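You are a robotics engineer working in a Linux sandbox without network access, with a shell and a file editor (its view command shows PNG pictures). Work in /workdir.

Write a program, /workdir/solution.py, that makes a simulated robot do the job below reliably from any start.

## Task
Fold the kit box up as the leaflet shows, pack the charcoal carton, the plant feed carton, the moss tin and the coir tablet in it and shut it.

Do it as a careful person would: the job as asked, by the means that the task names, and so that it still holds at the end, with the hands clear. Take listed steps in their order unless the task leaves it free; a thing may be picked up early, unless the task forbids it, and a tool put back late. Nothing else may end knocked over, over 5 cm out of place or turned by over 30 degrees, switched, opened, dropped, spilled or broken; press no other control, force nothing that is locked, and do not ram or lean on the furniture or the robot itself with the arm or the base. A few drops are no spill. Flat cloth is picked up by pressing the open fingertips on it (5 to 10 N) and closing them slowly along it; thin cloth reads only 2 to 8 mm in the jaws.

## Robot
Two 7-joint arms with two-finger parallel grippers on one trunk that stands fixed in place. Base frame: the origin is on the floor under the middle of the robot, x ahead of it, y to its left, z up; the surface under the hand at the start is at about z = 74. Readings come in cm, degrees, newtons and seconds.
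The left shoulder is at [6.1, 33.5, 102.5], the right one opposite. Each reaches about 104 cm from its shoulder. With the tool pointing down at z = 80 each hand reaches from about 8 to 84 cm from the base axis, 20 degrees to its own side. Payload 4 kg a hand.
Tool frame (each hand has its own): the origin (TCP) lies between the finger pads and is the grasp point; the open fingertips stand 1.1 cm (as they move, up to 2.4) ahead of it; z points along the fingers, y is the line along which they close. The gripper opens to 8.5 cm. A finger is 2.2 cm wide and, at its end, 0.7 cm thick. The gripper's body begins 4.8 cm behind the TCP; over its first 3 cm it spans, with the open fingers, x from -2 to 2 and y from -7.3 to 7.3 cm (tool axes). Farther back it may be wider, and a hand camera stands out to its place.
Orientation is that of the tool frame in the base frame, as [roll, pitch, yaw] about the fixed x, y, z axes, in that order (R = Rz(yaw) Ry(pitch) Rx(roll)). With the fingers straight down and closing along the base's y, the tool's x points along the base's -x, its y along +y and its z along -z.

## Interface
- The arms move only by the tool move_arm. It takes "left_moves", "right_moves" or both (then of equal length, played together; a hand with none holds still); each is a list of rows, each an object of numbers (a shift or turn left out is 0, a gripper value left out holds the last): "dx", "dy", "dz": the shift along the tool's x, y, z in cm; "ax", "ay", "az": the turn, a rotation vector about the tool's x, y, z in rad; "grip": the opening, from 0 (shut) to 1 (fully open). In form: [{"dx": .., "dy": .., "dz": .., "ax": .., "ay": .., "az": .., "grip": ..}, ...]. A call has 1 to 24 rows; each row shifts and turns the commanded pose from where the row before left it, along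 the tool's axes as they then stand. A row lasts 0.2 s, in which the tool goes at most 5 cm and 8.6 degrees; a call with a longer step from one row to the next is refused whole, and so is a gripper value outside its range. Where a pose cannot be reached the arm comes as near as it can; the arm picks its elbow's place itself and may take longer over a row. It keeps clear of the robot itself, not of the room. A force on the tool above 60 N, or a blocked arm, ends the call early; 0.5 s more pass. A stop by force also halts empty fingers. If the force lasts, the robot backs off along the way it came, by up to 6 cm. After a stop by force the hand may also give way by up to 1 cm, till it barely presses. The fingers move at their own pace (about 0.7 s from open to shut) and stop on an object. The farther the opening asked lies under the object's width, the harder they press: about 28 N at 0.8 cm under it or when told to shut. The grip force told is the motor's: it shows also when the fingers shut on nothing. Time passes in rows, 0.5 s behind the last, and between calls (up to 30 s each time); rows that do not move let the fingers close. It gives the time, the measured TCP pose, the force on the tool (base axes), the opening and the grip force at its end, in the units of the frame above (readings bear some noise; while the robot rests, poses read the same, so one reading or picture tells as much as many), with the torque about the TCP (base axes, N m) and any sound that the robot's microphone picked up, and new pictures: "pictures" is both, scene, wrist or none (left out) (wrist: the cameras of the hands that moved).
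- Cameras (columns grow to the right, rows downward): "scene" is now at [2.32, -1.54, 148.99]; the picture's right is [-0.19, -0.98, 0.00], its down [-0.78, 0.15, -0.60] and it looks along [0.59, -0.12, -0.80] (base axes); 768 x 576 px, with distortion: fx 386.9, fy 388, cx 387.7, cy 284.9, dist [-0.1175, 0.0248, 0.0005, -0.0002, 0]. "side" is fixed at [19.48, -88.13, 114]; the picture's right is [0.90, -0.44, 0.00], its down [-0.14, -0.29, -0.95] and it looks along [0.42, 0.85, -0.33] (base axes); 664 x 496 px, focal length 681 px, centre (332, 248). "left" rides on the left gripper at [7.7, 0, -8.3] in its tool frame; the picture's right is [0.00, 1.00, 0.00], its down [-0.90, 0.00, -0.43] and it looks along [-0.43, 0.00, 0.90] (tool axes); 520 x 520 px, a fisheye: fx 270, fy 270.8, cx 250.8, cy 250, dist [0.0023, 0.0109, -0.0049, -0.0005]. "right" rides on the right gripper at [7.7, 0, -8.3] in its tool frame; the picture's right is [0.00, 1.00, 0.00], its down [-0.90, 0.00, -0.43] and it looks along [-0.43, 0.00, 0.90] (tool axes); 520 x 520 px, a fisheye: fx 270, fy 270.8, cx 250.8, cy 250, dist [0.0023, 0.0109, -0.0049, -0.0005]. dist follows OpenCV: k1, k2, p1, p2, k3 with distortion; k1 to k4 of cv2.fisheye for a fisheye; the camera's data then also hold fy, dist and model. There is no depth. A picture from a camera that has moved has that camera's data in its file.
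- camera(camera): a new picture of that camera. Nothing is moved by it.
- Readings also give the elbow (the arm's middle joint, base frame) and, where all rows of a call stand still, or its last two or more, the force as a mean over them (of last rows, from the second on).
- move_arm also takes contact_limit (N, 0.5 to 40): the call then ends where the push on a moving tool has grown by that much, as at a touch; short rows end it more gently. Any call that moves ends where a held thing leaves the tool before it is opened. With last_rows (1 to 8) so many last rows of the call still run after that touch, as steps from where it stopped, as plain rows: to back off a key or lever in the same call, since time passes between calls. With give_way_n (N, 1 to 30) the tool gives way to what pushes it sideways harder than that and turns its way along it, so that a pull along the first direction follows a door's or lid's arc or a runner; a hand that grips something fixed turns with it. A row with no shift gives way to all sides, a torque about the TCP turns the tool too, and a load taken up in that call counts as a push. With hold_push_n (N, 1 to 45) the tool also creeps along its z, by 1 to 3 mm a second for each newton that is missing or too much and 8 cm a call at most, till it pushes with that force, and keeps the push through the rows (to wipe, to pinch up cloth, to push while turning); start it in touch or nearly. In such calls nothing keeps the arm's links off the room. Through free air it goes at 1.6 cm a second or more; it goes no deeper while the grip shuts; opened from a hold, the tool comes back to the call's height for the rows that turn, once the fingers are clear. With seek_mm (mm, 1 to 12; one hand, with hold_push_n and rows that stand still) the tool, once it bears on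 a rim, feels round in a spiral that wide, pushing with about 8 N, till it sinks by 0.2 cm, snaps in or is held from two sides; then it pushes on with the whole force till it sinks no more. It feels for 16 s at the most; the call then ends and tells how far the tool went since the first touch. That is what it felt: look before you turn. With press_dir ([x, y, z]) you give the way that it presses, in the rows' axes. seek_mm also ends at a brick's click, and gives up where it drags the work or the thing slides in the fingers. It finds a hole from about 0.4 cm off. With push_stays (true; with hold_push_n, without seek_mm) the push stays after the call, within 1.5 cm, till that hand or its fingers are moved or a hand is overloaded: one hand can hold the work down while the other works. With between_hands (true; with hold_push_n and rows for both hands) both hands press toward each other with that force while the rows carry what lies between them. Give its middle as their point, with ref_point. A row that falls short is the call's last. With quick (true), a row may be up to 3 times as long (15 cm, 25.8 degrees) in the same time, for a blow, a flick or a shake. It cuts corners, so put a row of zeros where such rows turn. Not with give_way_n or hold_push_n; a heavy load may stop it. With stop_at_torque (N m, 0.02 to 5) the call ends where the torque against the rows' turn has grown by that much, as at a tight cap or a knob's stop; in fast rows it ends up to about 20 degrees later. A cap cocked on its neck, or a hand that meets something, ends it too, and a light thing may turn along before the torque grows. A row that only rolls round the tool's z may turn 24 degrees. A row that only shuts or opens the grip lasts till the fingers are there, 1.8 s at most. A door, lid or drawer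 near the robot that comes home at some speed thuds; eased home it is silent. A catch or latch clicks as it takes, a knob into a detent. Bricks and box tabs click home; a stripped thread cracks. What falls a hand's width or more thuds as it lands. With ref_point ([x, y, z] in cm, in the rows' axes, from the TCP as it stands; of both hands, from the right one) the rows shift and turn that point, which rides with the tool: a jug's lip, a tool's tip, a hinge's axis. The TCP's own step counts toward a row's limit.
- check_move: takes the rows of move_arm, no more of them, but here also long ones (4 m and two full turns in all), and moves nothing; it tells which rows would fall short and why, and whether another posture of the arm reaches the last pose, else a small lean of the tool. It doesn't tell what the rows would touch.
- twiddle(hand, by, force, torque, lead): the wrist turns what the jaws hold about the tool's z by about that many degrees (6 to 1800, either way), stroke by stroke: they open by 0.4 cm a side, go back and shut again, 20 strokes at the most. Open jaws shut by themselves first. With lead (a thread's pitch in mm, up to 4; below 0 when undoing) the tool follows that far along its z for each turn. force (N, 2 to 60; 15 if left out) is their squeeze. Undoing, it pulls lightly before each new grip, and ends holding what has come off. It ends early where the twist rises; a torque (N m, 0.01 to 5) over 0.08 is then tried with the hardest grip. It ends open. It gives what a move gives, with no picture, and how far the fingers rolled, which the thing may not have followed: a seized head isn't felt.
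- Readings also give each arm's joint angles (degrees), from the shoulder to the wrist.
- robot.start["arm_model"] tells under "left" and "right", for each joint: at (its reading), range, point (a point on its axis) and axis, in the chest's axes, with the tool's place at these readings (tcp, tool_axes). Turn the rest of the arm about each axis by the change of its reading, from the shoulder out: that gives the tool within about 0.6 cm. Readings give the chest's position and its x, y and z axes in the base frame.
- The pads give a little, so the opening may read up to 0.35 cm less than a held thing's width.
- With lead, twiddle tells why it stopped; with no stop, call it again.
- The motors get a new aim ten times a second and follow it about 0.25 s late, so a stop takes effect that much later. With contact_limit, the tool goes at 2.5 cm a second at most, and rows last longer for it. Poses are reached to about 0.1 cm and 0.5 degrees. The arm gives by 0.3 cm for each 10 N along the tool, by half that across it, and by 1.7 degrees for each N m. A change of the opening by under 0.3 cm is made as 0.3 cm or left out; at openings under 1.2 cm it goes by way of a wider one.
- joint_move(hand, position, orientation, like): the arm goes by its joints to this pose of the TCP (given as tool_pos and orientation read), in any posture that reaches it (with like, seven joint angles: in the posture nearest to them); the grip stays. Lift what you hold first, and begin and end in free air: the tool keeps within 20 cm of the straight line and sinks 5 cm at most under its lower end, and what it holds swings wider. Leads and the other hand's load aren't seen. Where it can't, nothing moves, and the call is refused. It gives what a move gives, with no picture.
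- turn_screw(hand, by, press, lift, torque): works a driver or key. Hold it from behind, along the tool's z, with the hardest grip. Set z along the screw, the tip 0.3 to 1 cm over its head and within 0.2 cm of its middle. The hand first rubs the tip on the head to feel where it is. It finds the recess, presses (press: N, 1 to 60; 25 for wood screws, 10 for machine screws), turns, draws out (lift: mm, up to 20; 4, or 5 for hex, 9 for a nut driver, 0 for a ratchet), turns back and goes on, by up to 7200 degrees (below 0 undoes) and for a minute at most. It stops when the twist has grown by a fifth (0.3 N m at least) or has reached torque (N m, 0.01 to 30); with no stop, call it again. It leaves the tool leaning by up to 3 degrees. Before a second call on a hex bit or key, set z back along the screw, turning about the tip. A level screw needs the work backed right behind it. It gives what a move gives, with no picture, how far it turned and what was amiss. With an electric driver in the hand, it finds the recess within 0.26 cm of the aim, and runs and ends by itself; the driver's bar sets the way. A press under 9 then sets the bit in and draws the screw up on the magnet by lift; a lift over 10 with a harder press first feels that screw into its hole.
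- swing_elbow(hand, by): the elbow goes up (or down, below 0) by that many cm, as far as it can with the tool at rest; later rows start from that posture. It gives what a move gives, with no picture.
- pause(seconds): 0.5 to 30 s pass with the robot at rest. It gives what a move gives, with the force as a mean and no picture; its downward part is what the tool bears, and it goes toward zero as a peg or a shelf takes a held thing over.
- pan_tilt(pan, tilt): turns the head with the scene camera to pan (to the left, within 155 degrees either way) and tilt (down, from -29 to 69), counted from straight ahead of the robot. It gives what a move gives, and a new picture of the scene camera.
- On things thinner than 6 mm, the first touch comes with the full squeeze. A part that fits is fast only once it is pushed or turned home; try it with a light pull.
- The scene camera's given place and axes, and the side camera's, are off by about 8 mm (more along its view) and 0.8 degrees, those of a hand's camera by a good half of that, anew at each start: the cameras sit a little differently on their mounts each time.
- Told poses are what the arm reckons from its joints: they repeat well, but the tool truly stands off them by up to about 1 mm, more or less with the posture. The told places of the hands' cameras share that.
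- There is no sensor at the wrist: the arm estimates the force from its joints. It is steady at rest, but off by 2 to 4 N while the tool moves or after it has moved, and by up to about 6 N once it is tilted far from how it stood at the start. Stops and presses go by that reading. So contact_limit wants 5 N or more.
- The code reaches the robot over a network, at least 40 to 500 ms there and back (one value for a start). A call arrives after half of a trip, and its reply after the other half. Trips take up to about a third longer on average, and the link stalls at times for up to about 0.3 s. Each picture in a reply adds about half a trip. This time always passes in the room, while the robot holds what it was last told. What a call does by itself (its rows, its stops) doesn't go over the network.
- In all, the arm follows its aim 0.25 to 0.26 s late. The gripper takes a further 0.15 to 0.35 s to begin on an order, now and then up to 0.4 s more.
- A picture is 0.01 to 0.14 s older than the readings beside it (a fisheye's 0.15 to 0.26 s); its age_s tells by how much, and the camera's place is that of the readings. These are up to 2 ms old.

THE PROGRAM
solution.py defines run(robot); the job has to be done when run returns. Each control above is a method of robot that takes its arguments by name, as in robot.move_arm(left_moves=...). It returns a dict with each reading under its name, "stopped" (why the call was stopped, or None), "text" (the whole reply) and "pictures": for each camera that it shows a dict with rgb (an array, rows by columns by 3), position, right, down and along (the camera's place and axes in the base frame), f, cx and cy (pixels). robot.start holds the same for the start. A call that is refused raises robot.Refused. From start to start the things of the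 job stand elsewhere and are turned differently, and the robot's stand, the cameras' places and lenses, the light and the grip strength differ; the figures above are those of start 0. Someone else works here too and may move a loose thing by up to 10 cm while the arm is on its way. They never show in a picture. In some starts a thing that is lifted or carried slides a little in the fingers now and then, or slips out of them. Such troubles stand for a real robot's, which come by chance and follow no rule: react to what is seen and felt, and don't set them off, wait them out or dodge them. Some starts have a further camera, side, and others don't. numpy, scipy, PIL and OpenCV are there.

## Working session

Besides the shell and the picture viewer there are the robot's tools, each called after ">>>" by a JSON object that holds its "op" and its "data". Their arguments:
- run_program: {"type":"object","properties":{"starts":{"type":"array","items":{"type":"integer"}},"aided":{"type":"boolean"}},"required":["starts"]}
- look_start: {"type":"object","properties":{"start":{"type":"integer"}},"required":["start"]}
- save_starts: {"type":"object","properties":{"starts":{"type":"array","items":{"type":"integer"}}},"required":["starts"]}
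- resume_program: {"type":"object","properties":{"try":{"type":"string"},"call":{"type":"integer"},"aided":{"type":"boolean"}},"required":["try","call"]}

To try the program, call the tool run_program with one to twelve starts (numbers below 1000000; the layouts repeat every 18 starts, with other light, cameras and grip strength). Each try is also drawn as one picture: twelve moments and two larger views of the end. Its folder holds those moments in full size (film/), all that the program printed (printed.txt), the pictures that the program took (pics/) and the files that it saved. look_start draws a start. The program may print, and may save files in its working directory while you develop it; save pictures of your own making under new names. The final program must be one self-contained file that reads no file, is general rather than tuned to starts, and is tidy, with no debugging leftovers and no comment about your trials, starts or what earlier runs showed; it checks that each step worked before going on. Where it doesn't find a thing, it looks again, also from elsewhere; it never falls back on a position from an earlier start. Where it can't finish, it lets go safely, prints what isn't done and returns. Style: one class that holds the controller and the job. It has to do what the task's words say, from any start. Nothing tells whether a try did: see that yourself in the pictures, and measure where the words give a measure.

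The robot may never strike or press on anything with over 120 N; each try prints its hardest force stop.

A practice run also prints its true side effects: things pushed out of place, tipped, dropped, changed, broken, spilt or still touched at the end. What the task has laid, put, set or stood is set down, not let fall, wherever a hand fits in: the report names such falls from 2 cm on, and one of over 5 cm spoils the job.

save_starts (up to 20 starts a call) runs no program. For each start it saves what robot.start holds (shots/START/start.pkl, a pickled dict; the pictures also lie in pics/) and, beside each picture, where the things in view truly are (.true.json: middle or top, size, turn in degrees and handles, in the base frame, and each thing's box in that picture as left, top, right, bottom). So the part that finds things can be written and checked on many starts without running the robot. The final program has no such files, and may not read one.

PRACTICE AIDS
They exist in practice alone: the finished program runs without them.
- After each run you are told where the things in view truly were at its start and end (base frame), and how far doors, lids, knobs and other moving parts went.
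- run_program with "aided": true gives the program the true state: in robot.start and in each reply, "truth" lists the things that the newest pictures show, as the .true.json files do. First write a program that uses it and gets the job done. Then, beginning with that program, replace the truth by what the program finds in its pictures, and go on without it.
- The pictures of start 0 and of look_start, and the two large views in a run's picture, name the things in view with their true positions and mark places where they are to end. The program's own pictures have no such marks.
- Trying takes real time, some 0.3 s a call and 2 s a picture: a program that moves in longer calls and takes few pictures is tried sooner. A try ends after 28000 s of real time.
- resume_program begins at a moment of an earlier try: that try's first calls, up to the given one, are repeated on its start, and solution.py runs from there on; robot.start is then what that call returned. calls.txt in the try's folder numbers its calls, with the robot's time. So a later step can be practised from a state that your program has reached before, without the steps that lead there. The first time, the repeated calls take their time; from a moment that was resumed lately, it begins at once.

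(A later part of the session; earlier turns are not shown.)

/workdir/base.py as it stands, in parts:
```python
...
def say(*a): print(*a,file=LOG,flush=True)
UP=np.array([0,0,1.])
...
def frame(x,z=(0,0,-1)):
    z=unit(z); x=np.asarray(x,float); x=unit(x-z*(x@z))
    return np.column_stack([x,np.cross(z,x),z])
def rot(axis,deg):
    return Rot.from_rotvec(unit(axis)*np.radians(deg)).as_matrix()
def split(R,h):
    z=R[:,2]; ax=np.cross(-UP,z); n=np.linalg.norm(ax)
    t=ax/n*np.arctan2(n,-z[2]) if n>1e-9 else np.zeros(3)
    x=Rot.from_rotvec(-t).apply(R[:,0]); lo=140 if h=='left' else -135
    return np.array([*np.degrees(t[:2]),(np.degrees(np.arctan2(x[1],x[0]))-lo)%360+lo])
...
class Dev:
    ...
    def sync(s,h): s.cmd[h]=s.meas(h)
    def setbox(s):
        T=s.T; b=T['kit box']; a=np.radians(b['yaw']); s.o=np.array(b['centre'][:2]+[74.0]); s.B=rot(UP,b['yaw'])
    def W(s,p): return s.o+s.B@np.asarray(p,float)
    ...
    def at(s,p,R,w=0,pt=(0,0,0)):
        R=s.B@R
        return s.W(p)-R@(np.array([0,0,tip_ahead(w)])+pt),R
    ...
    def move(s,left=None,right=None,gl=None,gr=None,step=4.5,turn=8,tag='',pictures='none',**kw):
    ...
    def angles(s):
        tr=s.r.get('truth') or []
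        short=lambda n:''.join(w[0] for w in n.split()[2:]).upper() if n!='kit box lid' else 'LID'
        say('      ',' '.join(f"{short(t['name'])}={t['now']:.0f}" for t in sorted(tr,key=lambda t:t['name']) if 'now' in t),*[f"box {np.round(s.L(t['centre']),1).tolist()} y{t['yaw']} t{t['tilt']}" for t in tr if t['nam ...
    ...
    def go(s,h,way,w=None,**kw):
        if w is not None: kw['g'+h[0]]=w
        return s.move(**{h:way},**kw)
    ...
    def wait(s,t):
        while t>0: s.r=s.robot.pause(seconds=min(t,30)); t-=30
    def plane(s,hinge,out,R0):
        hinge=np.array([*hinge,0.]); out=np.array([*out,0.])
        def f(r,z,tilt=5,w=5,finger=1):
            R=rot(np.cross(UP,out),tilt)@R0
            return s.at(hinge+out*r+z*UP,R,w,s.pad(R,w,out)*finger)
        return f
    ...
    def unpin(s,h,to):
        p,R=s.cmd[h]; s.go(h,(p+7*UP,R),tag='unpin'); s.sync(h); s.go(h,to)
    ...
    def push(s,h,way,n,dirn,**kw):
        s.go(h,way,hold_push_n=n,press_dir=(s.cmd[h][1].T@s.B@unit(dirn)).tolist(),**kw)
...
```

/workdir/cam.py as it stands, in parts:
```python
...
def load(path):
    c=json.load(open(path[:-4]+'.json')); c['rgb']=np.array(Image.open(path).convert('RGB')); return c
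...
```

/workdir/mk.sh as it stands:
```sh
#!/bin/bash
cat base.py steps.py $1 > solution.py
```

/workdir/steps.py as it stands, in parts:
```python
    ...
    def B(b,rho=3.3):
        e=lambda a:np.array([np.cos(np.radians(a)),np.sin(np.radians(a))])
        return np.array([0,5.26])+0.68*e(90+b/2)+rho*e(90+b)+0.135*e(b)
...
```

View /workdir/tmp/v.png

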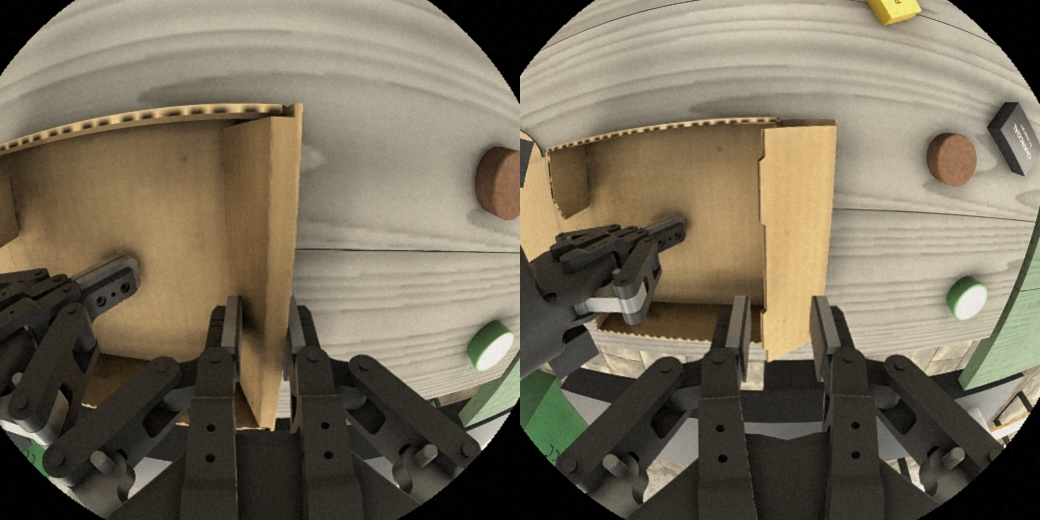

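```bash
cd /workdir && cat > e4.py <<'E'
def run(robot):
    d=Dev(robot); d.setbox(); h='right'; d.angles()
    R0=frame([1,0,0]); g=d.plane((-1,-8.65),(0,-1),R0)
    f=lambda v,z,w=1.5: d.at([-1,v,z],R0,w)
    d.go(h,[f(-7.5,2.3,3)]*3,w=3,tag='open',pictures='scene')
    d.go(h,[f(-7.5,0.6,3)]*2,step=1,tag='down',pictures='scene')
    for w in (2.2,1.6,1.0,0):
        d.go(h,[f(-8.8+max(w,0.95)/2,0.5,max(w,0.95))]*5,w=w,tag=f'sq {w}',pictures='scene')
        say(d.r['right_gripper_force'])
    d.go(h,[d.cmd[h]]*2,tag='look',pictures='both')
    for dv in (0.5,1.0):
        d.go(h,[f(-8.33-dv,0.5,1)]*3,tag=f'push {dv}',pictures='scene')
    d.go(h,[f(-8.33,0.5,1)]*3,tag=f'back',pictures='scene')
    d.go(h,[d.cmd[h]]*4,w=3,tag='open',pictures='scene')
    p,R=d.cmd[h]; d.go(h,(p+8*UP,R),tag='up',pictures='both')
E
./mk.sh e4.py
```

```text
(no output)
```

>>> {"op": "resume_program", "data": {"try": "021_start27", "call": 94, "aided": true}}

```text
start 27: the program ran to its end; ended at 264 s after 12 calls; force stops 0; side effects: kit box is still touched; picture: runs/022_start27/film.png
truly, at the start (base frame, cm): kit box middle [48.0, 14.9, 74.1], turned 0.0 degrees; charcoal carton middle [57.2, -17.0, 75.0], turned 52.0 degrees; kit box inside top [48.0, 15.1, 74.3], turned 0.0 degrees; plant feed carton middle [67.8, -2.1, 75.0], turned 29.0 degrees; moss tin middle [39.6, -15.4, 75.0], turned -25.0 degrees; coir tablet middle [53.9, -8.9, 74.9], turned -6.0 degrees; kit box right side middle [58.7, 14.9, 74.1], turned to -0.0 degrees (shut 90.0, open 0.0); kit box back wall middle [48.0, 26.1, 74.1], turned to -0.0 degrees (shut 90.0, open 0.0); kit box right back ear middle [58.7, 26.1, 74.1], turned to 0.0 degrees (shut 90.0, open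 0.0); kit box front wall middle [48.1, 3.7, 74.1], turned to -0.0 degrees (shut 90.0, open 0.0); kit box left side middle [37.3, 14.8, 74.1], turned to -0.0 degrees (shut 90.0, open 0.0); kit box right front ear middle [58.8, 3.7, 74.1], turned to -0.0 degrees (shut 90.0, open 0.0); kit box left back ear middle [37.3, 26.0, 74.1], turned to 0.0 degrees (shut 90.0, open 0.0); kit box wall top middle [48.1, 0.8, 74.1], turned to -0.0 degrees (shut 90.0, open 0.0); kit box left front ear middle [37.4, 3.6, 74.1], turned to -0.0 degrees (shut 90.0, open 0.0); kit box lid middle [47.9, 36.8, 74.1], turned to 0.0 degrees (shut 90.0, open 0.0)
truly, at the end (base frame, cm): kit box middle [47.3, 14.1, 74.1], turned 0.0 degrees; charcoal carton middle [57.2, -17.0, 75.0], turned 52.0 degrees; kit box inside top [47.3, 14.3, 74.3], turned 0.0 degrees; plant feed carton middle [67.8, -2.1, 75.0], turned 29.0 degrees; moss tin middle [39.6, -15.4, 75.0], turned -25.0 degrees; coir tablet middle [53.9, -8.9, 74.9], turned -6.0 degrees; kit box wall top middle [47.3, 5.8, 79.3], turned to 76.7 degrees (shut 90.0, open 0.0); kit box inner wall middle [47.3, 6.2, 76.9], turned to 102.3 degrees (shut 90.0, open 0.0); kit box front wall middle [47.3, 5.4, 76.7], turned to 89.6 degrees (shut 90.0, open 0.0); kit box left side middle [39.2, 14.1, 76.7], turned to 90.3 degrees (shut 90.0, open 0.0); kit box right side middle [55.5, 14.1, 76.7], turned to 90.2 degrees (shut 90.0, open 0.0); kit box left front ear middle [42.1, 5.8, 76.7], turned to 89.6 degrees (shut 90.0, open 0.0); kit box left back ear middle [42.0, 22.7, 76.7], turned to 84.6 degrees (shut 90.0, open 0.0); kit box right back ear middle [52.6, 22.7, 76.7], turned to 84.2 degrees (shut 90.0, open 0.0); kit box right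 front ear middle [52.5, 5.8, 76.7], turned to 89.6 degrees (shut 90.0, open 0.0); kit box back wall middle [47.3, 25.4, 74.2], turned to 0.2 degrees (shut 90.0, open 0.0)
truly, parts that move: kit box right side turns from 90 (shut) to 0 (open) degrees: -0 at the start, -0 to 157.8 on the way, 90.2 at the end; kit box back wall turns from 90 (shut) to 0 (open) degrees: -0 at the start, -0 to 0.2 on the way, 0.2 at the end; kit box right back ear turns from 90 (shut) to 0 (open) degrees: 0 at the start, -67.9 to 143.4 on the way, 84.2 at the end; kit box front wall turns from 90 (shut) to 0 (open) degrees: -0 at the start, -0 to 90.8 on the way, 89.6 at the end; kit box left side turns from 90 (shut) to 0 (open) degrees: -0 at the start, -0 to 155.1 on the way, 90.3 at the end; kit box right front ear turns from 90 (shut) to 0 (open) degrees: -0 at the start, -67.9 to 143.5 on the way, 89.6 at the end; kit box left back ear turns from 90 (shut) to 0 (open) degrees: 0 at the start, -59.5 to 144.5 on the way, 84.6 at the end; kit box wall top turns from 90 (shut) to 0 (open) degrees: -0 at the start, -0 to 97.9 on the way, 76.7 at the end
```

```bash
cd /workdir; ./lg 022 | cut -c1-250
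```

```text
       FW=89 IW=62 LBE=85 LFE=90 LS=90 RBE=84 RFE=90 RS=90 WT=97 box [0.0, 0.0, 0.1] y0.0 t0
245s open: Fl[3, -1, 40] R [-0.98, -7.57, 2.16] w3.1 e0.16/0 Fr[-1, 1, 3]
       FW=88 IW=51 LBE=85 LFE=90 LS=90 RBE=84 RFE=90 RS=90 WT=96 box [0.0, 0.0, 0.1] y0.0 t0
246s down: Fl[3, -1, 39] R [-0.9, -7.66, 0.45] w3.1 e0.24/0 Fr[0, 3, 4]
       FW=89 IW=62 LBE=85 LFE=90 LS=90 RBE=84 RFE=90 RS=90 WT=97 box [0.0, 0.0, 0.1] y0.0 t0
248s sq 2.2: Fl[3, -1, 40] R [-0.92, -7.48, 0.38] w2.6 e0.26/1 Fr[2, 7, 2]
       FW=89 IW=66 LBE=85 LFE=90 LS=90 RBE=84 RFE=90 RS=90 WT=94 box [0.0, 0.0, 0.1] y0.0 t0
10.9
250s sq 1.6: Fl[3, -1, 39] R [-0.92, -7.83, 0.43] w1.9 e0.19/0 Fr[2, 7, 2]
       FW=89 IW=91 LBE=85 LFE=90 LS=90 RBE=84 RFE=90 RS=90 WT=78 box [0.0, 0.0, 0.1] y0.0 t0
10.0
252s sq 1.0: Fl[2, -2, 39] R [-0.94, -8.24, 0.47] w1.1 e0.09/0 Fr[1, 5, 2]
       FW=90 IW=108 LBE=85 LFE=90 LS=90 RBE=84 RFE=90 RS=90 WT=70 box [0.0, 0.0, 0.1] y0.0 t0
3.1
254s sq 0: Fl[3, -1, 40] R [-0.94, -8.33, 0.47] w0.9 e0.06/0 Fr[1, 4, 2]
       FW=90 IW=109 LBE=85 LFE=90 LS=90 RBE=84 RFE=90 RS=90 WT=71 box [0.0, 0.0, 0.1] y0.0 t0
20.1
256s look: Fl[2, -1, 40] R [-0.94, -8.33, 0.47] w0.9 e0.06/0 Fr[1, 4, 1]
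       FW=90 IW=108 LBE=85 LFE=90 LS=90 RBE=84 RFE=90 RS=90 WT=72 box [0.0, 0.0, 0.1] y0.0 t0
257s push 0.5: Fl[3, -2, 40] R [-0.94, -8.34, 0.47] w0.9 e0.49/0 Fr[2, 11, 0]
       FW=90 IW=108 LBE=85 LFE=90 LS=90 RBE=84 RFE=90 RS=90 WT=72 box [0.0, 0.0, 0.1] y0.0 t0
258s push 1.0: Fl[2, -2, 40] R [-1.0, -8.41, 0.45] w0.9 e0.90/1 Fr[4, 18, -1]
       FW=90 IW=108 LBE=85 LFE=90 LS=90 RBE=84 RFE=90 RS=90 WT=72 box [-0.1, -0.1, 0.1] y0.0 t0
260s back: Fl[2, -2, 40] R [-1.01, -8.42, 0.44] w0.9 e0.11/0 Fr[1, 4, 4]
       FW=90 IW=107 LBE=85 LFE=90 LS=90 RBE=84 RFE=90 RS=90 WT=73 box [-0.1, -0.1, 0.1] y0.0 t0
262s open: Fl[2, -2, 40] R [-1.02, -8.49, 0.33] w3.0 e0.29/0 Fr[1, 0, 0]
       FW=90 IW=102 LBE=85 LFE=90 LS=90 RBE=84 RFE=90 RS=90 WT=76 box [-0.1, -0.1, 0.1] y0.0 t0
263s up: Fl[2, -2, 39] R [-0.94, -8.42, 8.38] w3.0 e0.23/0 Fr[2, 0, 0]
       FW=90 IW=102 LBE=85 LFE=90 LS=90 RBE=84 RFE=90 RS=90 WT=77 box [-0.1, -0.1, 0.1] y0.0 t0
```

```bash
cd /workdir && cat > e4.py <<'E'
def run(robot):
    d=Dev(robot); d.setbox(); h='right'; d.angles()
    R0=frame([1,0,0])
    f=lambda v,z,w=0: d.at([-1,v,z],R0,w)
    d.go(h,[f(-8.2,7)]*4,w=0,tag='above')
    d.go(h,[f(-8.2,5.7)]*2,step=1,tag='down',pictures='scene')
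    for n in (5,10,16,24,34):
        d.push(h,[d.cmd[h]]*6,n,-UP,tag=f'press {n}',pictures='scene'); d.sync(h)
        say([l for l in d.r['text'].split('\n') if 'click' in l or 'sound' in l or 'hear' in l])
    say(d.r['text']); say(list(d.r.keys()))
    p,R=d.cmd[h]; d.go(h,(p+8*UP,R),tag='up',pictures='both')
    d.wait(3); d.go(h,d.cmd[h],pictures='scene')
E
./mk.sh e4.py; tail -3 runs/022_start27/calls.txt
```

```text
104 260.0 s move_arm
105 262.0 s move_arm
106 263.2 s move_arm
```

>>> {"op": "resume_program", "data": {"try": "022_start27", "call": 106, "aided": true}}

```text
start 27: the program ran to its end; ended at 283 s after 10 calls; force stops 0; side effects: kit box is still touched; picture: runs/023_start27/film.png
truly, at the start (base frame, cm): kit box middle [48.0, 14.9, 74.1], turned 0.0 degrees; charcoal carton middle [57.2, -17.0, 75.0], turned 52.0 degrees; kit box inside top [48.0, 15.1, 74.3], turned 0.0 degrees; plant feed carton middle [67.8, -2.1, 75.0], turned 29.0 degrees; moss tin middle [39.6, -15.4, 75.0], turned -25.0 degrees; coir tablet middle [53.9, -8.9, 74.9], turned -6.0 degrees; kit box right side middle [58.7, 14.9, 74.1], turned to -0.0 degrees (shut 90.0, open 0.0); kit box back wall middle [48.0, 26.1, 74.1], turned to -0.0 degrees (shut 90.0, open 0.0); kit box right back ear middle [58.7, 26.1, 74.1], turned to 0.0 degrees (shut 90.0, open 0.0); kit box front wall middle [48.1, 3.7, 74.1], turned to -0.0 degrees (shut 90.0, open 0.0); kit box left side middle [37.3, 14.8, 74.1], turned to -0.0 degrees (shut 90.0, open 0.0); kit box right front ear middle [58.8, 3.7, 74.1], turned to -0.0 degrees (shut 90.0, open 0.0); kit box left back ear middle [37.3, 26.0, 74.1], turned to 0.0 degrees (shut 90.0, open 0.0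); kit box wall top middle [48.1, 0.8, 74.1], turned to -0.0 degrees (shut 90.0, open 0.0); kit box left front ear middle [37.4, 3.6, 74.1], turned to -0.0 degrees (shut 90.0, open 0.0); kit box lid middle [47.9, 36.8, 74.1], turned to 0.0 degrees (shut 90.0, open 0.0)
truly, at the end (base frame, cm): kit box middle [47.3, 14.2, 74.1], turned 0.0 degrees; charcoal carton middle [57.2, -17.0, 75.0], turned 52.0 degrees; kit box inside top [47.3, 14.3, 74.3], turned 0.0 degrees; plant feed carton middle [67.8, -2.1, 75.0], turned 29.0 degrees; moss tin middle [39.6, -15.4, 75.0], turned -25.0 degrees; coir tablet middle [53.9, -8.9, 74.9], turned -6.0 degrees; kit box left side middle [39.2, 14.1, 76.7], turned to 90.2 degrees (shut 90.0, open 0.0); kit box right side middle [55.5, 14.2, 76.7], turned to 90.2 degrees (shut 90.0, open 0.0); kit box wall top middle [47.3, 5.8, 79.2], turned to 93.3 degrees (shut 90.0, open 0.0); kit box inner wall middle [47.3, 6.2, 76.7], turned to 85.9 degrees (shut 90.0, open 0.0); kit box left back ear middle [42.0, 22.7, 76.7], turned to 84.6 degrees (shut 90.0, open 0.0); kit box right back ear middle [52.6, 22.8, 76.7], turned to 84.2 degrees (shut 90.0, open 0.0); kit box front wall middle [47.3, 5.5, 76.7], turned to 89.5 degrees (shut 90.0, open 0.0); kit box back wall middle [47.3, 25.4, 74.2], turned to 0.2 degrees (shut 90.0, open 0.0); kit box right front ear middle [52.5, 5.8, 76.7], turned to 89.6 degrees (shut 90.0, open 0.0); kit box lid middle [47.3, 36.1, 74.2], turned to -0.3 degrees (shut 90.0, open 0.0)
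truly, parts that move: kit box right side turns from 90 (shut) to 0 (open) degrees: -0 at the start, -0 to 90.2 on the way, 90.2 at the end; kit box back wall turns from 90 (shut) to 0 (open) degrees: -0 at the start, -0 to 0.2 on the way, 0.2 at the end; kit box right back ear turns from 90 (shut) to 0 (open) degrees: 0 at the start, 0 to 84.2 on the way, 84.2 at the end; kit box front wall turns from 90 (shut) to 0 (open) degrees: -0 at the start, -0 to 90.6 on the way, 89.5 at the end; kit box left side turns from 90 (shut) to 0 (open) degrees: -0 at the start, -0 to 90.3 on the way, 90.2 at the end; kit box right front ear turns from 90 (shut) to 0 (open) degrees: -0 at the start, -0 to 90.2 on the way, 89.6 at the end; kit box left back ear turns from 90 (shut) to 0 (open) degrees: 0 at the start, 0 to 84.6 on the way, 84.6 at the end; kit box wall top turns from 90 (shut) to 0 (open) degrees: -0 at the start, -0 to 97.2 on the way, 93.3 at the end
```

```bash
cd /workdir; ./lg 023 | cut -c1-400
```

```text
       FW=90 IW=102 LBE=85 LS=90 RBE=84 RFE=90 RS=90 WT=77 box [0.0, 0.0, 0.1] y0.0 t0
265s above: Fl[2, -2, 40] R [-1.02, -8.29, 6.95] w0.0 e0.11/0 Fr[1, -1, 2]
266s down: Fl[2, -2, 40] R [-1.04, -8.27, 5.64] w0.0 e0.11/0 Fr[1, -1, 2]
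       FW=90 IW=102 LBE=85 LS=90 RBE=84 RFE=90 RS=90 WT=77 box [0.0, 0.0, 0.1] y0.0 t0
268s press 5: Fl[2, -2, 39] R [-1.03, -8.25, 5.45] w0.0 e0.26/0 Fr[-1, -2, 5] | heard: click, click
       FW=90 IW=98 LBE=85 LS=90 RBE=84 RFE=90 RS=90 WT=81 box [0.0, 0.0, 0.1] y0.0 t0
['heard: click, click']
270s press 10: Fl[2, -2, 39] R [-1.05, -8.17, 5.43] w0.0 e0.08/0 Fr[-2, -2, 9]
       FW=90 IW=98 LBE=85 LS=90 RBE=84 RFE=90 RS=90 WT=81 box [0.0, 0.0, 0.1] y0.0 t0
[]
273s press 16: Fl[2, -2, 39] R [-1.05, -8.15, 5.4] w0.0 e0.03/0 Fr[-4, -3, 16]
       FW=90 IW=97 LBE=85 LS=90 RBE=84 RFE=90 RS=90 WT=82 box [0.0, 0.0, 0.1] y0.0 t0
[]
275s press 24: Fl[2, -2, 39] R [-1.04, -8.11, 5.35] w0.0 e0.06/0 Fr[-5, -5, 24]
       FW=90 IW=90 LBE=85 LS=90 RBE=84 RFE=90 RS=90 WT=89 box [0.0, 0.0, 0.1] y0.0 t0
[]
277s press 34: Fl[2, -2, 39] R [-1.03, -8.09, 5.31] w0.0 e0.05/0 Fr[-8, -8, 34]
       FW=91 IW=86 LBE=85 LS=90 RBE=84 RFE=90 RS=90 WT=94 box [0.0, 0.0, 0.1] y0.0 t0
[]
time: 276.6
left_tool_pos: [47.28, 15.03, 76.38]
left_orientation: [149.2, -1.0, -1.2]
left_ft_force: [2.3, -1.8, 38.8]
left_mean force: [2.55, -1.86, 38.7]
left_still pressing with: 38
left_moment: [-0.48, -0.29, 0.31]
left_grip_width: 0.0
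left_gripper_force: 17.9
left_joint angles: [-15.2, 49.1, -26.1, 112.7, -30.8, 22.6, 27.7]
left_elbow: [36.29, 41.82, 130.32]
right_tool_pos: [46.26, 6.0, 81.73]
right_orientation: [-179.7, -0.3, 0.0]
right_ft_force: [-7.8, -7.9, 33.7]
right_mean force: [-7.54, -7.59, 32.55]
right_moment: [-0.14, 0.29, 0.23]
right_grip_width: 0.0
right_gripper_force: 14.0
right_joint angles: [52.5, 47.1, 15.5, 80.2, -14.0, 54.2, -33.5]
right_elbow: [25.3, -8.81, 131.01]
right joints allow a turn about the tool's z of: [170.0, -260.0]
chest position: [-0.12, -0.03, 102.48]
chest axes: [[1.0, 0.0, 0.0012], [0.0, 1.0, 0.0005], [-0.0012, -0.0005, 1.0]]
head pan, tilt: [11.0, 58.1]
['stopped', 'text', 'time', 'left_tool_pos', 'left_orientation', 'left_ft_force', 'left_mean force', 'left_still pressing with', 'left_moment', 'left_grip_width', 'left_g
278s up: Fl[2, -2, 40] R [-0.98, -8.23, 11.32] w0.0 e1.99/0 Fr[-1, 1, 0]
       FW=90 IW=86 LBE=85 LS=90 RBE=84 RFE=90 RS=90 WT=93 box [0.0, 0.1, 0.1] y0.0 t0
283s : Fl[2, -2, 40] R [-1.0, -8.24, 11.33] w0.0 e1.99/0 Fr[-1, 1, 1]
       FW=90 IW=86 LBE=85 LS=90 RBE=84 RFE=90 RS=90 WT=93 box [0.0, 0.1, 0.1] y0.0 t0
```

```bash
cd /workdir
./lg 021_start27 | sed -n 1,48p | cut -c1-170
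```

```text
PARAM 152 2.6
8s pre: L [8.02, 9.96, 20.33] w5.0 e0.04/0 Fl[0, -1, 3] R [5.71, -39.59, 20.84] w0.0 e0.02/0 Fr[0, 0, 0]
10s : L [11.98, 4.01, 10.43] w5.0 e0.12/0 Fl[-2, -1, 2] Fr[0, 0, -1]
16s pin: Fl[0, -1, -1] R [0.01, -3.98, 0.78] w0.0 e0.03/0 Fr[-1, -1, -2]
18s hold: Fl[0, -1, -1] R [-0.05, -4.06, 0.35] w0.0 e0.46/2 Fr[0, 1, 38]
19s pre: L [11.85, 4.03, 1.36] w5.0 e0.14/0 Fl[0, 0, 0] Fr[-1, 0, 41]
21s low: L [11.46, 3.91, 0.21] w5.1 e0.25/0 Fl[-1, -1, 6] Fr[0, 1, 40]
22s edge: L [10.56, 4.0, 0.19] w5.2 e0.55/1 Fl[8, -2, 2] Fr[-1, 0, 40]
24s edge: L [10.32, 4.12, 0.3] w5.3 e0.84/1 Fl[14, 1, 0] Fr[-1, 0, 40]
27s crack: L [9.4, 4.14, 2.98] w5.3 e0.77/1 Fl[12, 0, 2] Fr[-2, 0, 40]
       RS=33 box [-0.2, 0.0, 0.1] y1.0 t0
28s off: L [12.0, 4.01, 0.51] w5.0 e0.11/0 Fl[0, -1, 2] Fr[-1, 0, 40]
       RS=12 box [-0.2, 0.0, 0.1] y1.0 t0
31s swing: L [5.79, 3.91, 4.21] w5.1 e0.22/1 Fl[3, -2, 2] Fr[-2, 0, 40]
34s over: L [2.76, 3.88, 2.78] w5.2 e0.62/1 Fl[4, 0, 11] Fr[-1, 0, 40]
35s over 152 142: L [2.68, 3.89, 2.39] w5.3 e0.98/1 Fl[5, 0, 13] Fr[-1, 0, 40]
       RBE=-15 RFE=-15 RS=142 box [-0.2, 0.0, 0.1] y1.0 t0
37s over 152 147: L [2.57, 3.89, 2.11] w5.3 e1.18/2 Fl[6, -1, 17] Fr[-1, 0, 40]
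       RBE=-29 RFE=-29 RS=147 box [-0.2, 0.0, 0.1] y1.0 t0
   finger 151
46s back: L [8.27, 3.96, 2.83] w5.0 e0.10/0 Fl[0, -1, 2] Fr[-2, 0, 40]
       RBE=-33 RFE=-33 RS=92 box [-0.2, 0.0, 0.1] y1.0 t0
48s : L [8.66, 4.0, 9.13] w5.0 e0.08/0 Fl[0, -2, 1] Fr[-2, 0, 40]
51s pre: L [-11.79, 3.92, 1.16] w5.0 e0.10/0 Fl[0, -1, 0] Fr[-2, 0, 40]
52s low: L [-11.61, 4.0, 0.21] w5.0 e0.25/0 Fl[-2, -1, 9] Fr[-1, 0, 40]
54s edge: L [-10.83, 4.03, 0.16] w5.2 e0.78/2 Fl[-11, -2, 10] Fr[-1, 0, 40]
56s edge: L [-10.73, 4.06, 0.15] w5.3 e0.98/2 Fl[-14, -3, 10] Fr[-1, 1, 40]
59s crack: L [-9.86, 4.21, 2.48] w5.3 e1.01/2 Fl[-13, 1, 2] Fr[0, 1, 39]
       LS=28 RFE=-33 RS=92 box [0.1, 0.0, 0.1] y0.0 t0
60s off: L [-12.11, 3.99, 0.51] w5.0 e0.01/0 Fl[0, -1, 2] Fr[0, 1, 39]
       LS=8 RFE=-33 RS=92 box [0.1, 0.0, 0.1] y0.0 t0
63s swing: L [-5.9, 3.99, 4.07] w5.1 e0.23/1 Fl[-6, -1, 2] Fr[0, 1, 39]
66s over: L [-2.5, 3.99, 2.83] w5.2 e0.59/0 Fl[-5, -1, 12] Fr[0, 1, 39]
67s over 152 144: L [-2.22, 3.99, 2.42] w5.3 e0.85/1 Fl[-7, 1, 19] Fr[0, 2, 39]
       LBE=-26 LFE=-26 LS=146 RBE=-33 RFE=-33 RS=92 box [0.1, -0.1, 0.1] y0.0 t0
   finger 151
77s back: L [-8.32, 4.0, 2.89] w5.0 e0.04/0 Fl[0, -1, 0] Fr[0, 1, 39]
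       LBE=-30 LFE=-30 LS=91 RBE=-33 RFE=-33 RS=92 box [0.1, -0.1, 0.1] y0.0 t0
78s : L [-8.72, 4.05, 9.24] w5.0 e0.09/0 Fl[0, 0, 1] Fr[0, 1, 39]
82s : L [-0.06, 14.04, 12.0] w0.0 e0.06/0 Fl[0, -1, 2] Fr[0, 1, 39]
83s unpin: Fl[0, -1, 0] R [-0.64, -4.63, 4.58] w0.0 e2.84/2 Fr[-1, 0, 0]
85s : Fl[0, -1, 0] R [0.12, -13.91, 12.13] w0.0 e0.19/0 Fr[0, -1, 1]
87s pin: L [-0.08, 2.04, 0.76] w0.0 e0.09/0 Fl[-1, -1, 2] Fr[0, -1, 1]
89s hold: L [-0.13, 2.03, 0.3] w0.0 e0.51/2 Fl[2, -3, 41] Fr[0, -1, 1]
92s ear pre: Fl[3, -3, 41] R [-9.12, -12.54, 7.64] w5.0 e0.14/0 Fr[2, 0, 0]
93s ear down: Fl[2, -3, 41] R [-9.04, -12.51, 2.96] w5.0 e0.07/0 Fr[-1, 0, 1]
95s fork: Fl[2, -3, 41] R [-8.2, -12.6, 2.92] w0.6 e0.09/0 Fr[-2, 1, 0]
       LBE=-30 LFE=-2 LS=90 RBE=-33 RFE=-33 RS=92 box [0.0, 0.0, 0.1] y-1.0 t0
```

```bash
cd /workdir && python3 -c "
import pickle,numpy as np
s=pickle.load(open('shots/9/start.pkl','rb'))
m=s['arm_model']
for h in m:
    print(h,type(m[h]))
    if isinstance(m[h],dict):
        for k,v in m[h].items():
            if isinstance(v,list) and isinstance(v[0],dict):
                for j in v: print('  ',j)
            else: print(' ',k,v)
    else: print(m[h])
print(s['left_joint angles'],s['left_elbow'])
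"; ls tmp; cat cam.py
```

```text
left <class 'dict'>
  at [-28.75, 26.41, -58.93, 86.13, 22.75, 80.32, 148.74]
  range [[-175.0, 175.0], [-126.0, 126.0], [-175.0, 175.0], [2.0, 145.0], [-175.0, 175.0], [-117.0, 117.0], [-175.0, 175.0]]
  point [[6.0, 33.0, -12.84], [5.74, 33.47, 0.0], [13.64, 38.53, 18.84], [21.57, 42.51, 37.93], [38.84, 31.29, 34.66], [47.75, 25.84, 32.88], [47.74, 25.84, 16.13]]
  axis [[0.0, 0.0, -1.0], [-0.481, 0.8767, 0.0], [0.3899, 0.2139, 0.8957], [0.4244, 0.8215, -0.3809], [0.8417, -0.513, -0.1685], [0.5204, 0.8539, 0.0004], [-0.0001, 0.0005, -1.0]]
  slides [False, False, False, False, False, False, False]
  tcp [47.74, 25.84, 1.93]
  tool_axes [[-1.0, 0.0018, 0.0001], [0.0018, 1.0, 0.0005], [-0.0001, 0.0005, -1.0]]
right <class 'dict'>
  at [-6.01, 19.21, -43.67, 85.07, 13.31, 81.0, 141.84]
  range [[-175.0, 175.0], [-126.0, 126.0], [-175.0, 175.0], [2.0, 145.0], [-175.0, 175.0], [-117.0, 117.0], [-175.0, 175.0]]
  point [[6.0, -33.0, -12.84], [5.94, -33.53, 0.0], [12.76, -34.89, 19.87], [19.28, -35.12, 39.88], [35.11, -21.9, 36.77], [43.33, -15.43, 35.12], [43.32, -15.41, 18.37]]
  axis [[0.0, 0.0, 1.0], [0.1047, 0.9945, 0.0], [-0.3272, 0.0344, -0.9443], [-0.5727, 0.7877, 0.2272], [-0.7769, -0.6099, 0.156], [-0.6175, 0.7866, -0.0002], [-0.0004, -0.0001, 1.0]]
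  slides [False, False, False, False, False, False, False]
  tcp [43.33, -15.41, 4.17]
  tool_axes [[-1.0, 0.0005, -0.0004], [0.0005, 1.0, 0.0001], [0.0004, 0.0001, -1.0]]
[-28.7, 26.4, -58.9, 86.1, 22.8, 80.3, 148.7] [21.6, 42.5, 140.39]
a.png
orth.py
scenes0.png
scenes1.png
tab.py
v.png
import numpy as np, json, cv2
from PIL import Image
def load(path):
    c=json.load(open(path[:-4]+'.json')); c['rgb']=np.array(Image.open(path).convert('RGB')); return c
def project(c,P):
    P=np.asarray(P,float); d=P-np.array(c['position'])
    x=d@np.array(c['right']); y=d@np.array(c['down']); z=d@np.array(c['along'])
    m=c.get('model'); fy=c.get('fy',c['f'])
    if m=='fisheye':
        r=np.hypot(x,y)+1e-9; t=np.arctan2(r,z); k=c['dist']
        s=t*(1+k[0]*t**2+k[1]*t**4+k[2]*t**6+k[3]*t**8)/r
        u,v=x*s,y*s
    else:
        u,v=x/z,y/z
        if m=='radial':
            k1,k2,p1,p2,k3=c['dist']; r2=u*u+v*v; s=1+k1*r2+k2*r2**2+k3*r2**3
            u,v=u*s+2*p1*u*v+p2*(r2+2*u*u),v*s+p1*(r2+2*v*v)+2*p2*u*v
    return np.stack([c['f']*u+c['cx'],fy*v+c['cy']],-1)
def ray(c,uv):
    uv=np.asarray(uv,float); u=(uv[...,0]-c['cx'])/c['f']; v=(uv[...,1]-c['cy'])/c.get('fy',c['f'])
    m=c.get('model')
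    if m=='fisheye':
        rd=np.hypot(u,v)+1e-12; t=rd.copy(); k=c['dist']
        for _ in range(10): t=rd/(1+k[0]*t**2+k[1]*t**4+k[2]*t**6+k[3]*t**8)
        x,y,z=np.sin(t)*u/rd,np.sin(t)*v/rd,np.cos(t)
    else:
        x,y=u,v
        if m=='radial':
            k1,k2,p1,p2,k3=c['dist']
            for _ in range(20):
                r2=x*x+y*y; s=1+k1*r2+k2*r2**2+k3*r2**3
                x,y=(u-2*p1*x*y-p2*(r2+2*x*x))/s,(v-p1*(r2+2*y*y)-2*p2*x*y)/s
        z=np.ones_like(x)
    return x[...,None]*np.array(c['right'])+y[...,None]*np.array(c['down'])+z[...,None]*np.array(c['along'])
def onplane(c,uv,z):
    d=ray(c,uv); p=np.array(c['position']); return p+d*((z-p[2])/d[...,2])[...,None]
def ortho(c,o,ex,ey,xr,yr,s):
    xs=np.arange(xr[0],xr[1],1/s); ys=np.arange(yr[0],yr[1],1/s)
    X,Y=np.meshgrid(xs,ys); P=np.array(o)+X[...,None]*np.array(ex)+Y[...,None]*np.array(ey)
    uv=project(c,P).astype(np.float32)
    return cv2.remap(c['rgb'],uv[...,0],uv[...,1],cv2.INTER_CUBIC)
```

```bash
cd /workdir && python3 -c "
from PIL import Image
c=Image.new('RGB',(1536,864))
for i,n in enumerate([0,2,5,7,8,9,11,12,14,15,16,17]):
    a=Image.open(f'shots/{n}/pics/000_scene.png').resize((384,288)); c.paste(a,(384*(i%4),288*(i//4)))
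c.save('tmp/v.png')"
```

```text
(no output)
```

View /workdir/tmp/v.png

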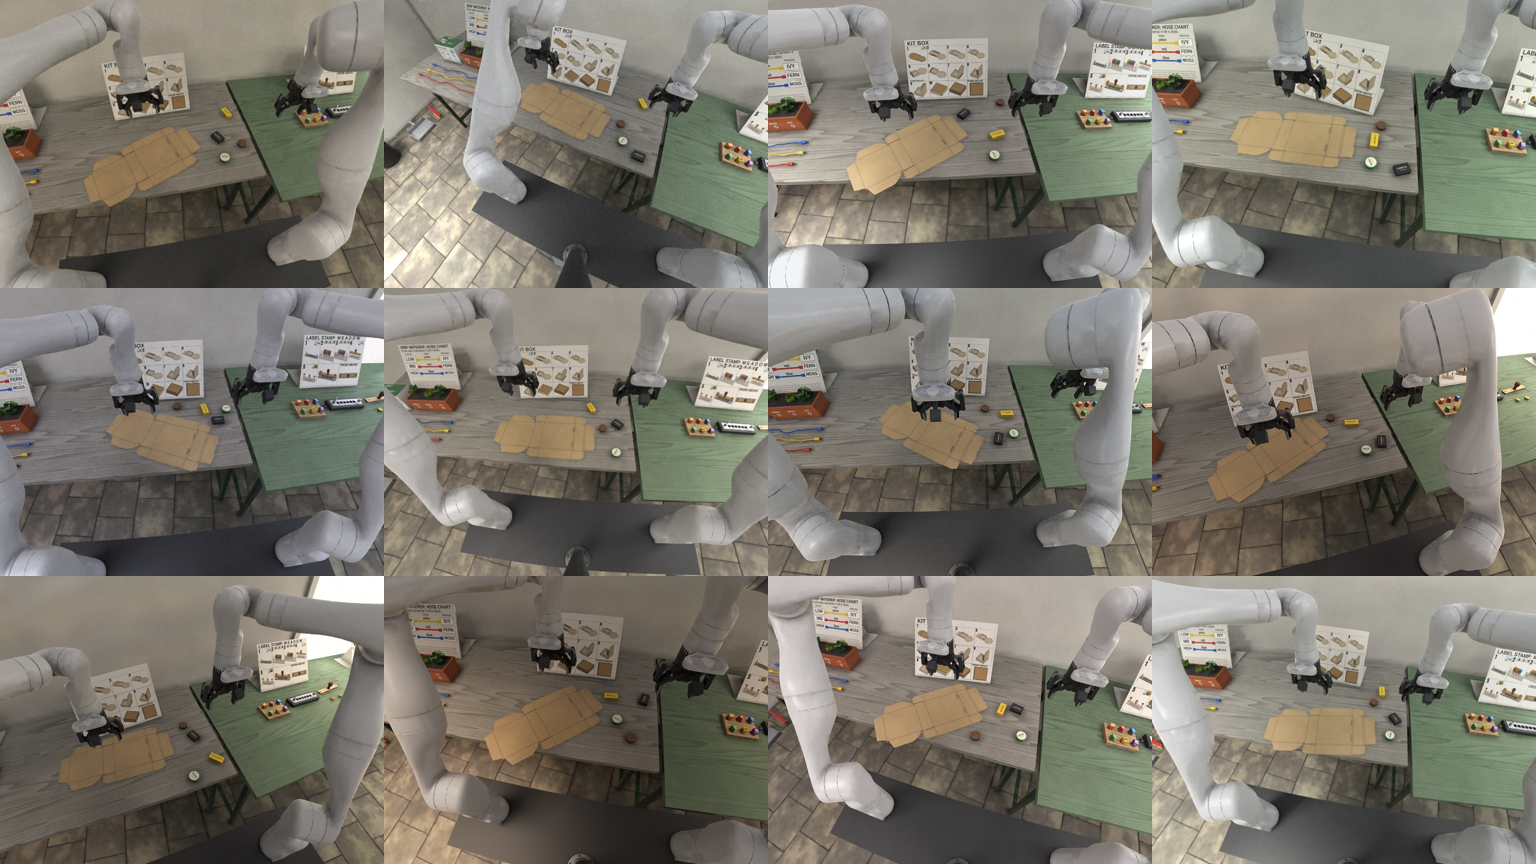

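```bash
cd /workdir && cat >> steps.py <<'E'
def E(a): return np.array([0,np.cos(np.radians(a)),np.sin(np.radians(a))])
U=np.array([1.,0,0])
def lidpt(phi,alpha,s): return np.array([0,8.65,0.14])+5.12*E(phi)+s*E(alpha)
def turned(d,pose,pt,axis,deg):
    Q=rot(d.B@axis,deg); c=d.W(pt); return c+Q@(pose[0]-c),Q@pose[1]
def wingpose(d,su,phi,a,w=0.2,s=11.7,rho=2.9):
    k=su*U*np.cos(np.radians(a))+E(phi+90)*np.sin(np.radians(a))
    return d.at(lidpt(phi,phi,s)+su*7.68*U+rho*k,frame(k,-E(phi)),w)
def flappose(d,phi,alpha,a,w=0.2,rho=1.6):
    return d.at(lidpt(phi,alpha,16.27)+rho*E(alpha+a),frame(U,-E(alpha+a)),w)
def lid(d,wing=100,flap=120):
    R0=frame([1,0,0]); f=lambda z,w:d.at([0,-8.31,z],R0,w)
    d.go('right',f(9,3.5),w=3.5); d.sync('right'); d.go('right',f(1.3,3.5)); d.go('right',[f(1.3,0.9)]*4,w=0,tag='pinch')
    d.unpin('left',d.at([-4,16,24],R0))
    T=22; tilt=lambda p,t: turned(d,p,[0,-8.78,0],U,t)
    d.move(left=tilt(wingpose(d,-1,0,0,5,s=20),T),gl=5,tag='L pre')
    d.go('right',[tilt(f(1.3,0.9),t) for t in np.linspace(0,T,7)],tag='tilt',pictures='both')
    d.sync('left'); d.go('left',[tilt(wingpose(d,-1,0,0,5,s=s),T) for s in (20,17,14,11.7)],tag='in')
    d.go('left',[tilt(wingpose(d,-1,0,0),T)]*4,w=0,tag='pinch wing',pictures='both')
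    ts=np.linspace(T,0,9)
    d.move(left=[tilt(wingpose(d,-1,T-t,0),t) for t in ts],right=[tilt(f(1.3,0.9),t) for t in ts[:-1]]+[f(0.9,0.9)],tag='untilt',pictures='scene')
    d.go('left',[wingpose(d,-1,p,0) for p in np.linspace(T,91,15)],tag='raise',pictures='scene')
    d.wait(3)
    d.go('left',[wingpose(d,-1,p,0) for p in np.linspace(91,54,7)],tag='lower',pictures='scene')
    for su in (-1,1):
        if su>0:
            d.go('left',[wingpose(d,su,54,0,4,s=23)],w=4); d.sync('left')
            d.go('left',[wingpose(d,su,54,0,4,s=s) for s in (18,14,11.7)],tag='in',pictures='scene')
            d.go('left',[wingpose(d,su,54,0)]*4,w=0,tag='pinch wing',pictures='scene')
        d.go('left',[wingpose(d,su,54,a) for a in np.linspace(0,wing,16)],tag='wing',pictures='scene'); d.wait(3)
        d.go('left',[wingpose(d,su,54,a) for a in np.linspace(wing,wing*0.57,7)],tag='wing back',pictures='scene')
        d.go('left',[wingpose(d,su,54,wing*0.57,2.5,s=s) for s in (11.7,11.7,11.7,15,19,24)],w=2.5,tag='wing off',pictures='scene')
    d.go('left',flappose(d,54,54,0,4,8),w=4); d.sync('left')
    d.go('left',[flappose(d,54,54,0,4,r) for r in (5,1.6)]); d.go('left',[flappose(d,54,54,0)]*4,w=0,tag='pinch flap',pictures='scene')
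    d.go('right',[f(1.3,3)]*3+[f(9,3),d.at([0,-25,15],R0)],w=3,tag='R off',pictures='scene')
    P=lambda t,w=0.2,r=1.6:flappose(d,54-10*t,54-18*t,flap*t,w,r)
    d.go('left',[P(t) for t in np.linspace(0,1,17)],tag='flap',pictures='scene'); d.wait(4)
    Q=lambda t,w=0.2,r=1.6:flappose(d,44+10*t,36+18*t,flap*(1-0.42*t),w,r)
    d.go('left',[Q(t) for t in np.linspace(0,1,8)],tag='flap back',pictures='scene')
    d.go('left',[Q(1,2.5,r) for r in (1.6,1.6,1.6,5,9)],w=2.5,tag='flap off',pictures='both')
E
cat > e4.py <<'E'
def run(robot):
    d=Dev(robot); d.setbox(); d.angles(); lid(d)
E
./mk.sh e4.py; tail -2 runs/023_start27/calls.txt
```

```text
115 281.8 s pause
116 282.7 s move_arm
```

>>> {"op": "resume_program", "data": {"try": "023_start27", "call": 116, "aided": true}}

```text
start 27: the program ran to its end; ended at 371 s after 33 calls; force stops 0; side effects: none; picture: runs/024_start27/film.png
truly, at the start (base frame, cm): kit box middle [48.0, 14.9, 74.1], turned 0.0 degrees; charcoal carton middle [57.2, -17.0, 75.0], turned 52.0 degrees; kit box inside top [48.0, 15.1, 74.3], turned 0.0 degrees; plant feed carton middle [67.8, -2.1, 75.0], turned 29.0 degrees; moss tin middle [39.6, -15.4, 75.0], turned -25.0 degrees; coir tablet middle [53.9, -8.9, 74.9], turned -6.0 degrees; kit box right side middle [58.7, 14.9, 74.1], turned to -0.0 degrees (shut 90.0, open 0.0); kit box back wall middle [48.0, 26.1, 74.1], turned to -0.0 degrees (shut 90.0, open 0.0); kit box right back ear middle [58.7, 26.1, 74.1], turned to 0.0 degrees (shut 90.0, open 0.0); kit box front wall middle [48.1, 3.7, 74.1], turned to -0.0 degrees (shut 90.0, open 0.0); kit box left side middle [37.3, 14.8, 74.1], turned to -0.0 degrees (shut 90.0, open 0.0); kit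 box right front ear middle [58.8, 3.7, 74.1], turned to -0.0 degrees (shut 90.0, open 0.0); kit box left back ear middle [37.3, 26.0, 74.1], turned to 0.0 degrees (shut 90.0, open 0.0); kit box wall top middle [48.1, 0.8, 74.1], turned to -0.0 degrees (shut 90.0, open 0.0); kit box left front ear middle [37.4, 3.6, 74.1], turned to -0.0 degrees (shut 90.0, open 0.0); kit box lid middle [47.9, 36.8, 74.1], turned to 0.0 degrees (shut 90.0, open 0.0)
truly, at the end (base frame, cm): kit box middle [47.3, 14.3, 74.1], turned 0.0 degrees; charcoal carton middle [57.2, -17.0, 75.0], turned 52.0 degrees; kit box inside top [47.3, 14.4, 74.3], turned 0.0 degrees; plant feed carton middle [67.8, -2.1, 75.0], turned 29.0 degrees; moss tin middle [39.6, -15.4, 75.0], turned -25.0 degrees; coir tablet middle [53.9, -8.9, 74.9], turned -6.0 degrees; kit box lid flap middle [47.5, 43.0, 86.3], turned to 0.0 degrees (shut 90.0, open 0.0); kit box wall top middle [47.3, 5.9, 79.2], turned to 91.6 degrees (shut 90.0, open 0.0); kit box lid middle [47.4, 34.3, 81.0], turned to -1.0 degrees (shut 90.0, open 0.0); kit box left lid wing middle [38.6, 33.7, 82.6], turned to 55.9 degrees (shut 90.0, open 0.0); kit box front wall middle [47.3, 5.6, 76.7], turned to 89.4 degrees (shut 90.0, open 0.0); kit box inner wall middle [47.3, 6.3, 76.7], turned to 87.6 degrees (shut 90.0, open 0.0); kit box right lid wing middle [57.1, 34.5, 81.2], turned to 0.1 degrees (shut 90.0, open 0.0); kit box left back ear middle [42.1, 22.8, 76.7], turned to 85.2 degrees (shut 90.0, open 0.0); kit box right back ear middle [52.7, 22.8, 76.7], turned to 84.9 degrees (shut 90.0, open 0.0); kit box back wall middle [47.4, 25.1, 75.5], turned to 31.9 degrees (shut 90.0, open 0.0)
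truly, parts that move: kit box right side turns from 90 (shut) to 0 (open) degrees: -0 at the start, -0 to 90.2 on the way, 89.8 at the end; kit box back wall turns from 90 (shut) to 0 (open) degrees: -0 at the start, -0 to 87.5 on the way, 31.9 at the end; kit box right back ear turns from 90 (shut) to 0 (open) degrees: 0 at the start, 0 to 87.3 on the way, 84.9 at the end; kit box front wall turns from 90 (shut) to 0 (open) degrees: -0 at the start, -0 to 90.6 on the way, 89.4 at the end; kit box left side turns from 90 (shut) to 0 (open) degrees: -0 at the start, -0 to 90.3 on the way, 89.9 at the end; kit box right front ear turns from 90 (shut) to 0 (open) degrees: -0 at the start, -0 to 90.2 on the way, 89.6 at the end; kit box left back ear turns from 90 (shut) to 0 (open) degrees: 0 at the start, 0 to 87.4 on the way, 85.2 at the end; kit box wall top turns from 90 (shut) to 0 (open) degrees: -0 at the start, -0 to 93.5 on the way, 91.6 at the end
```

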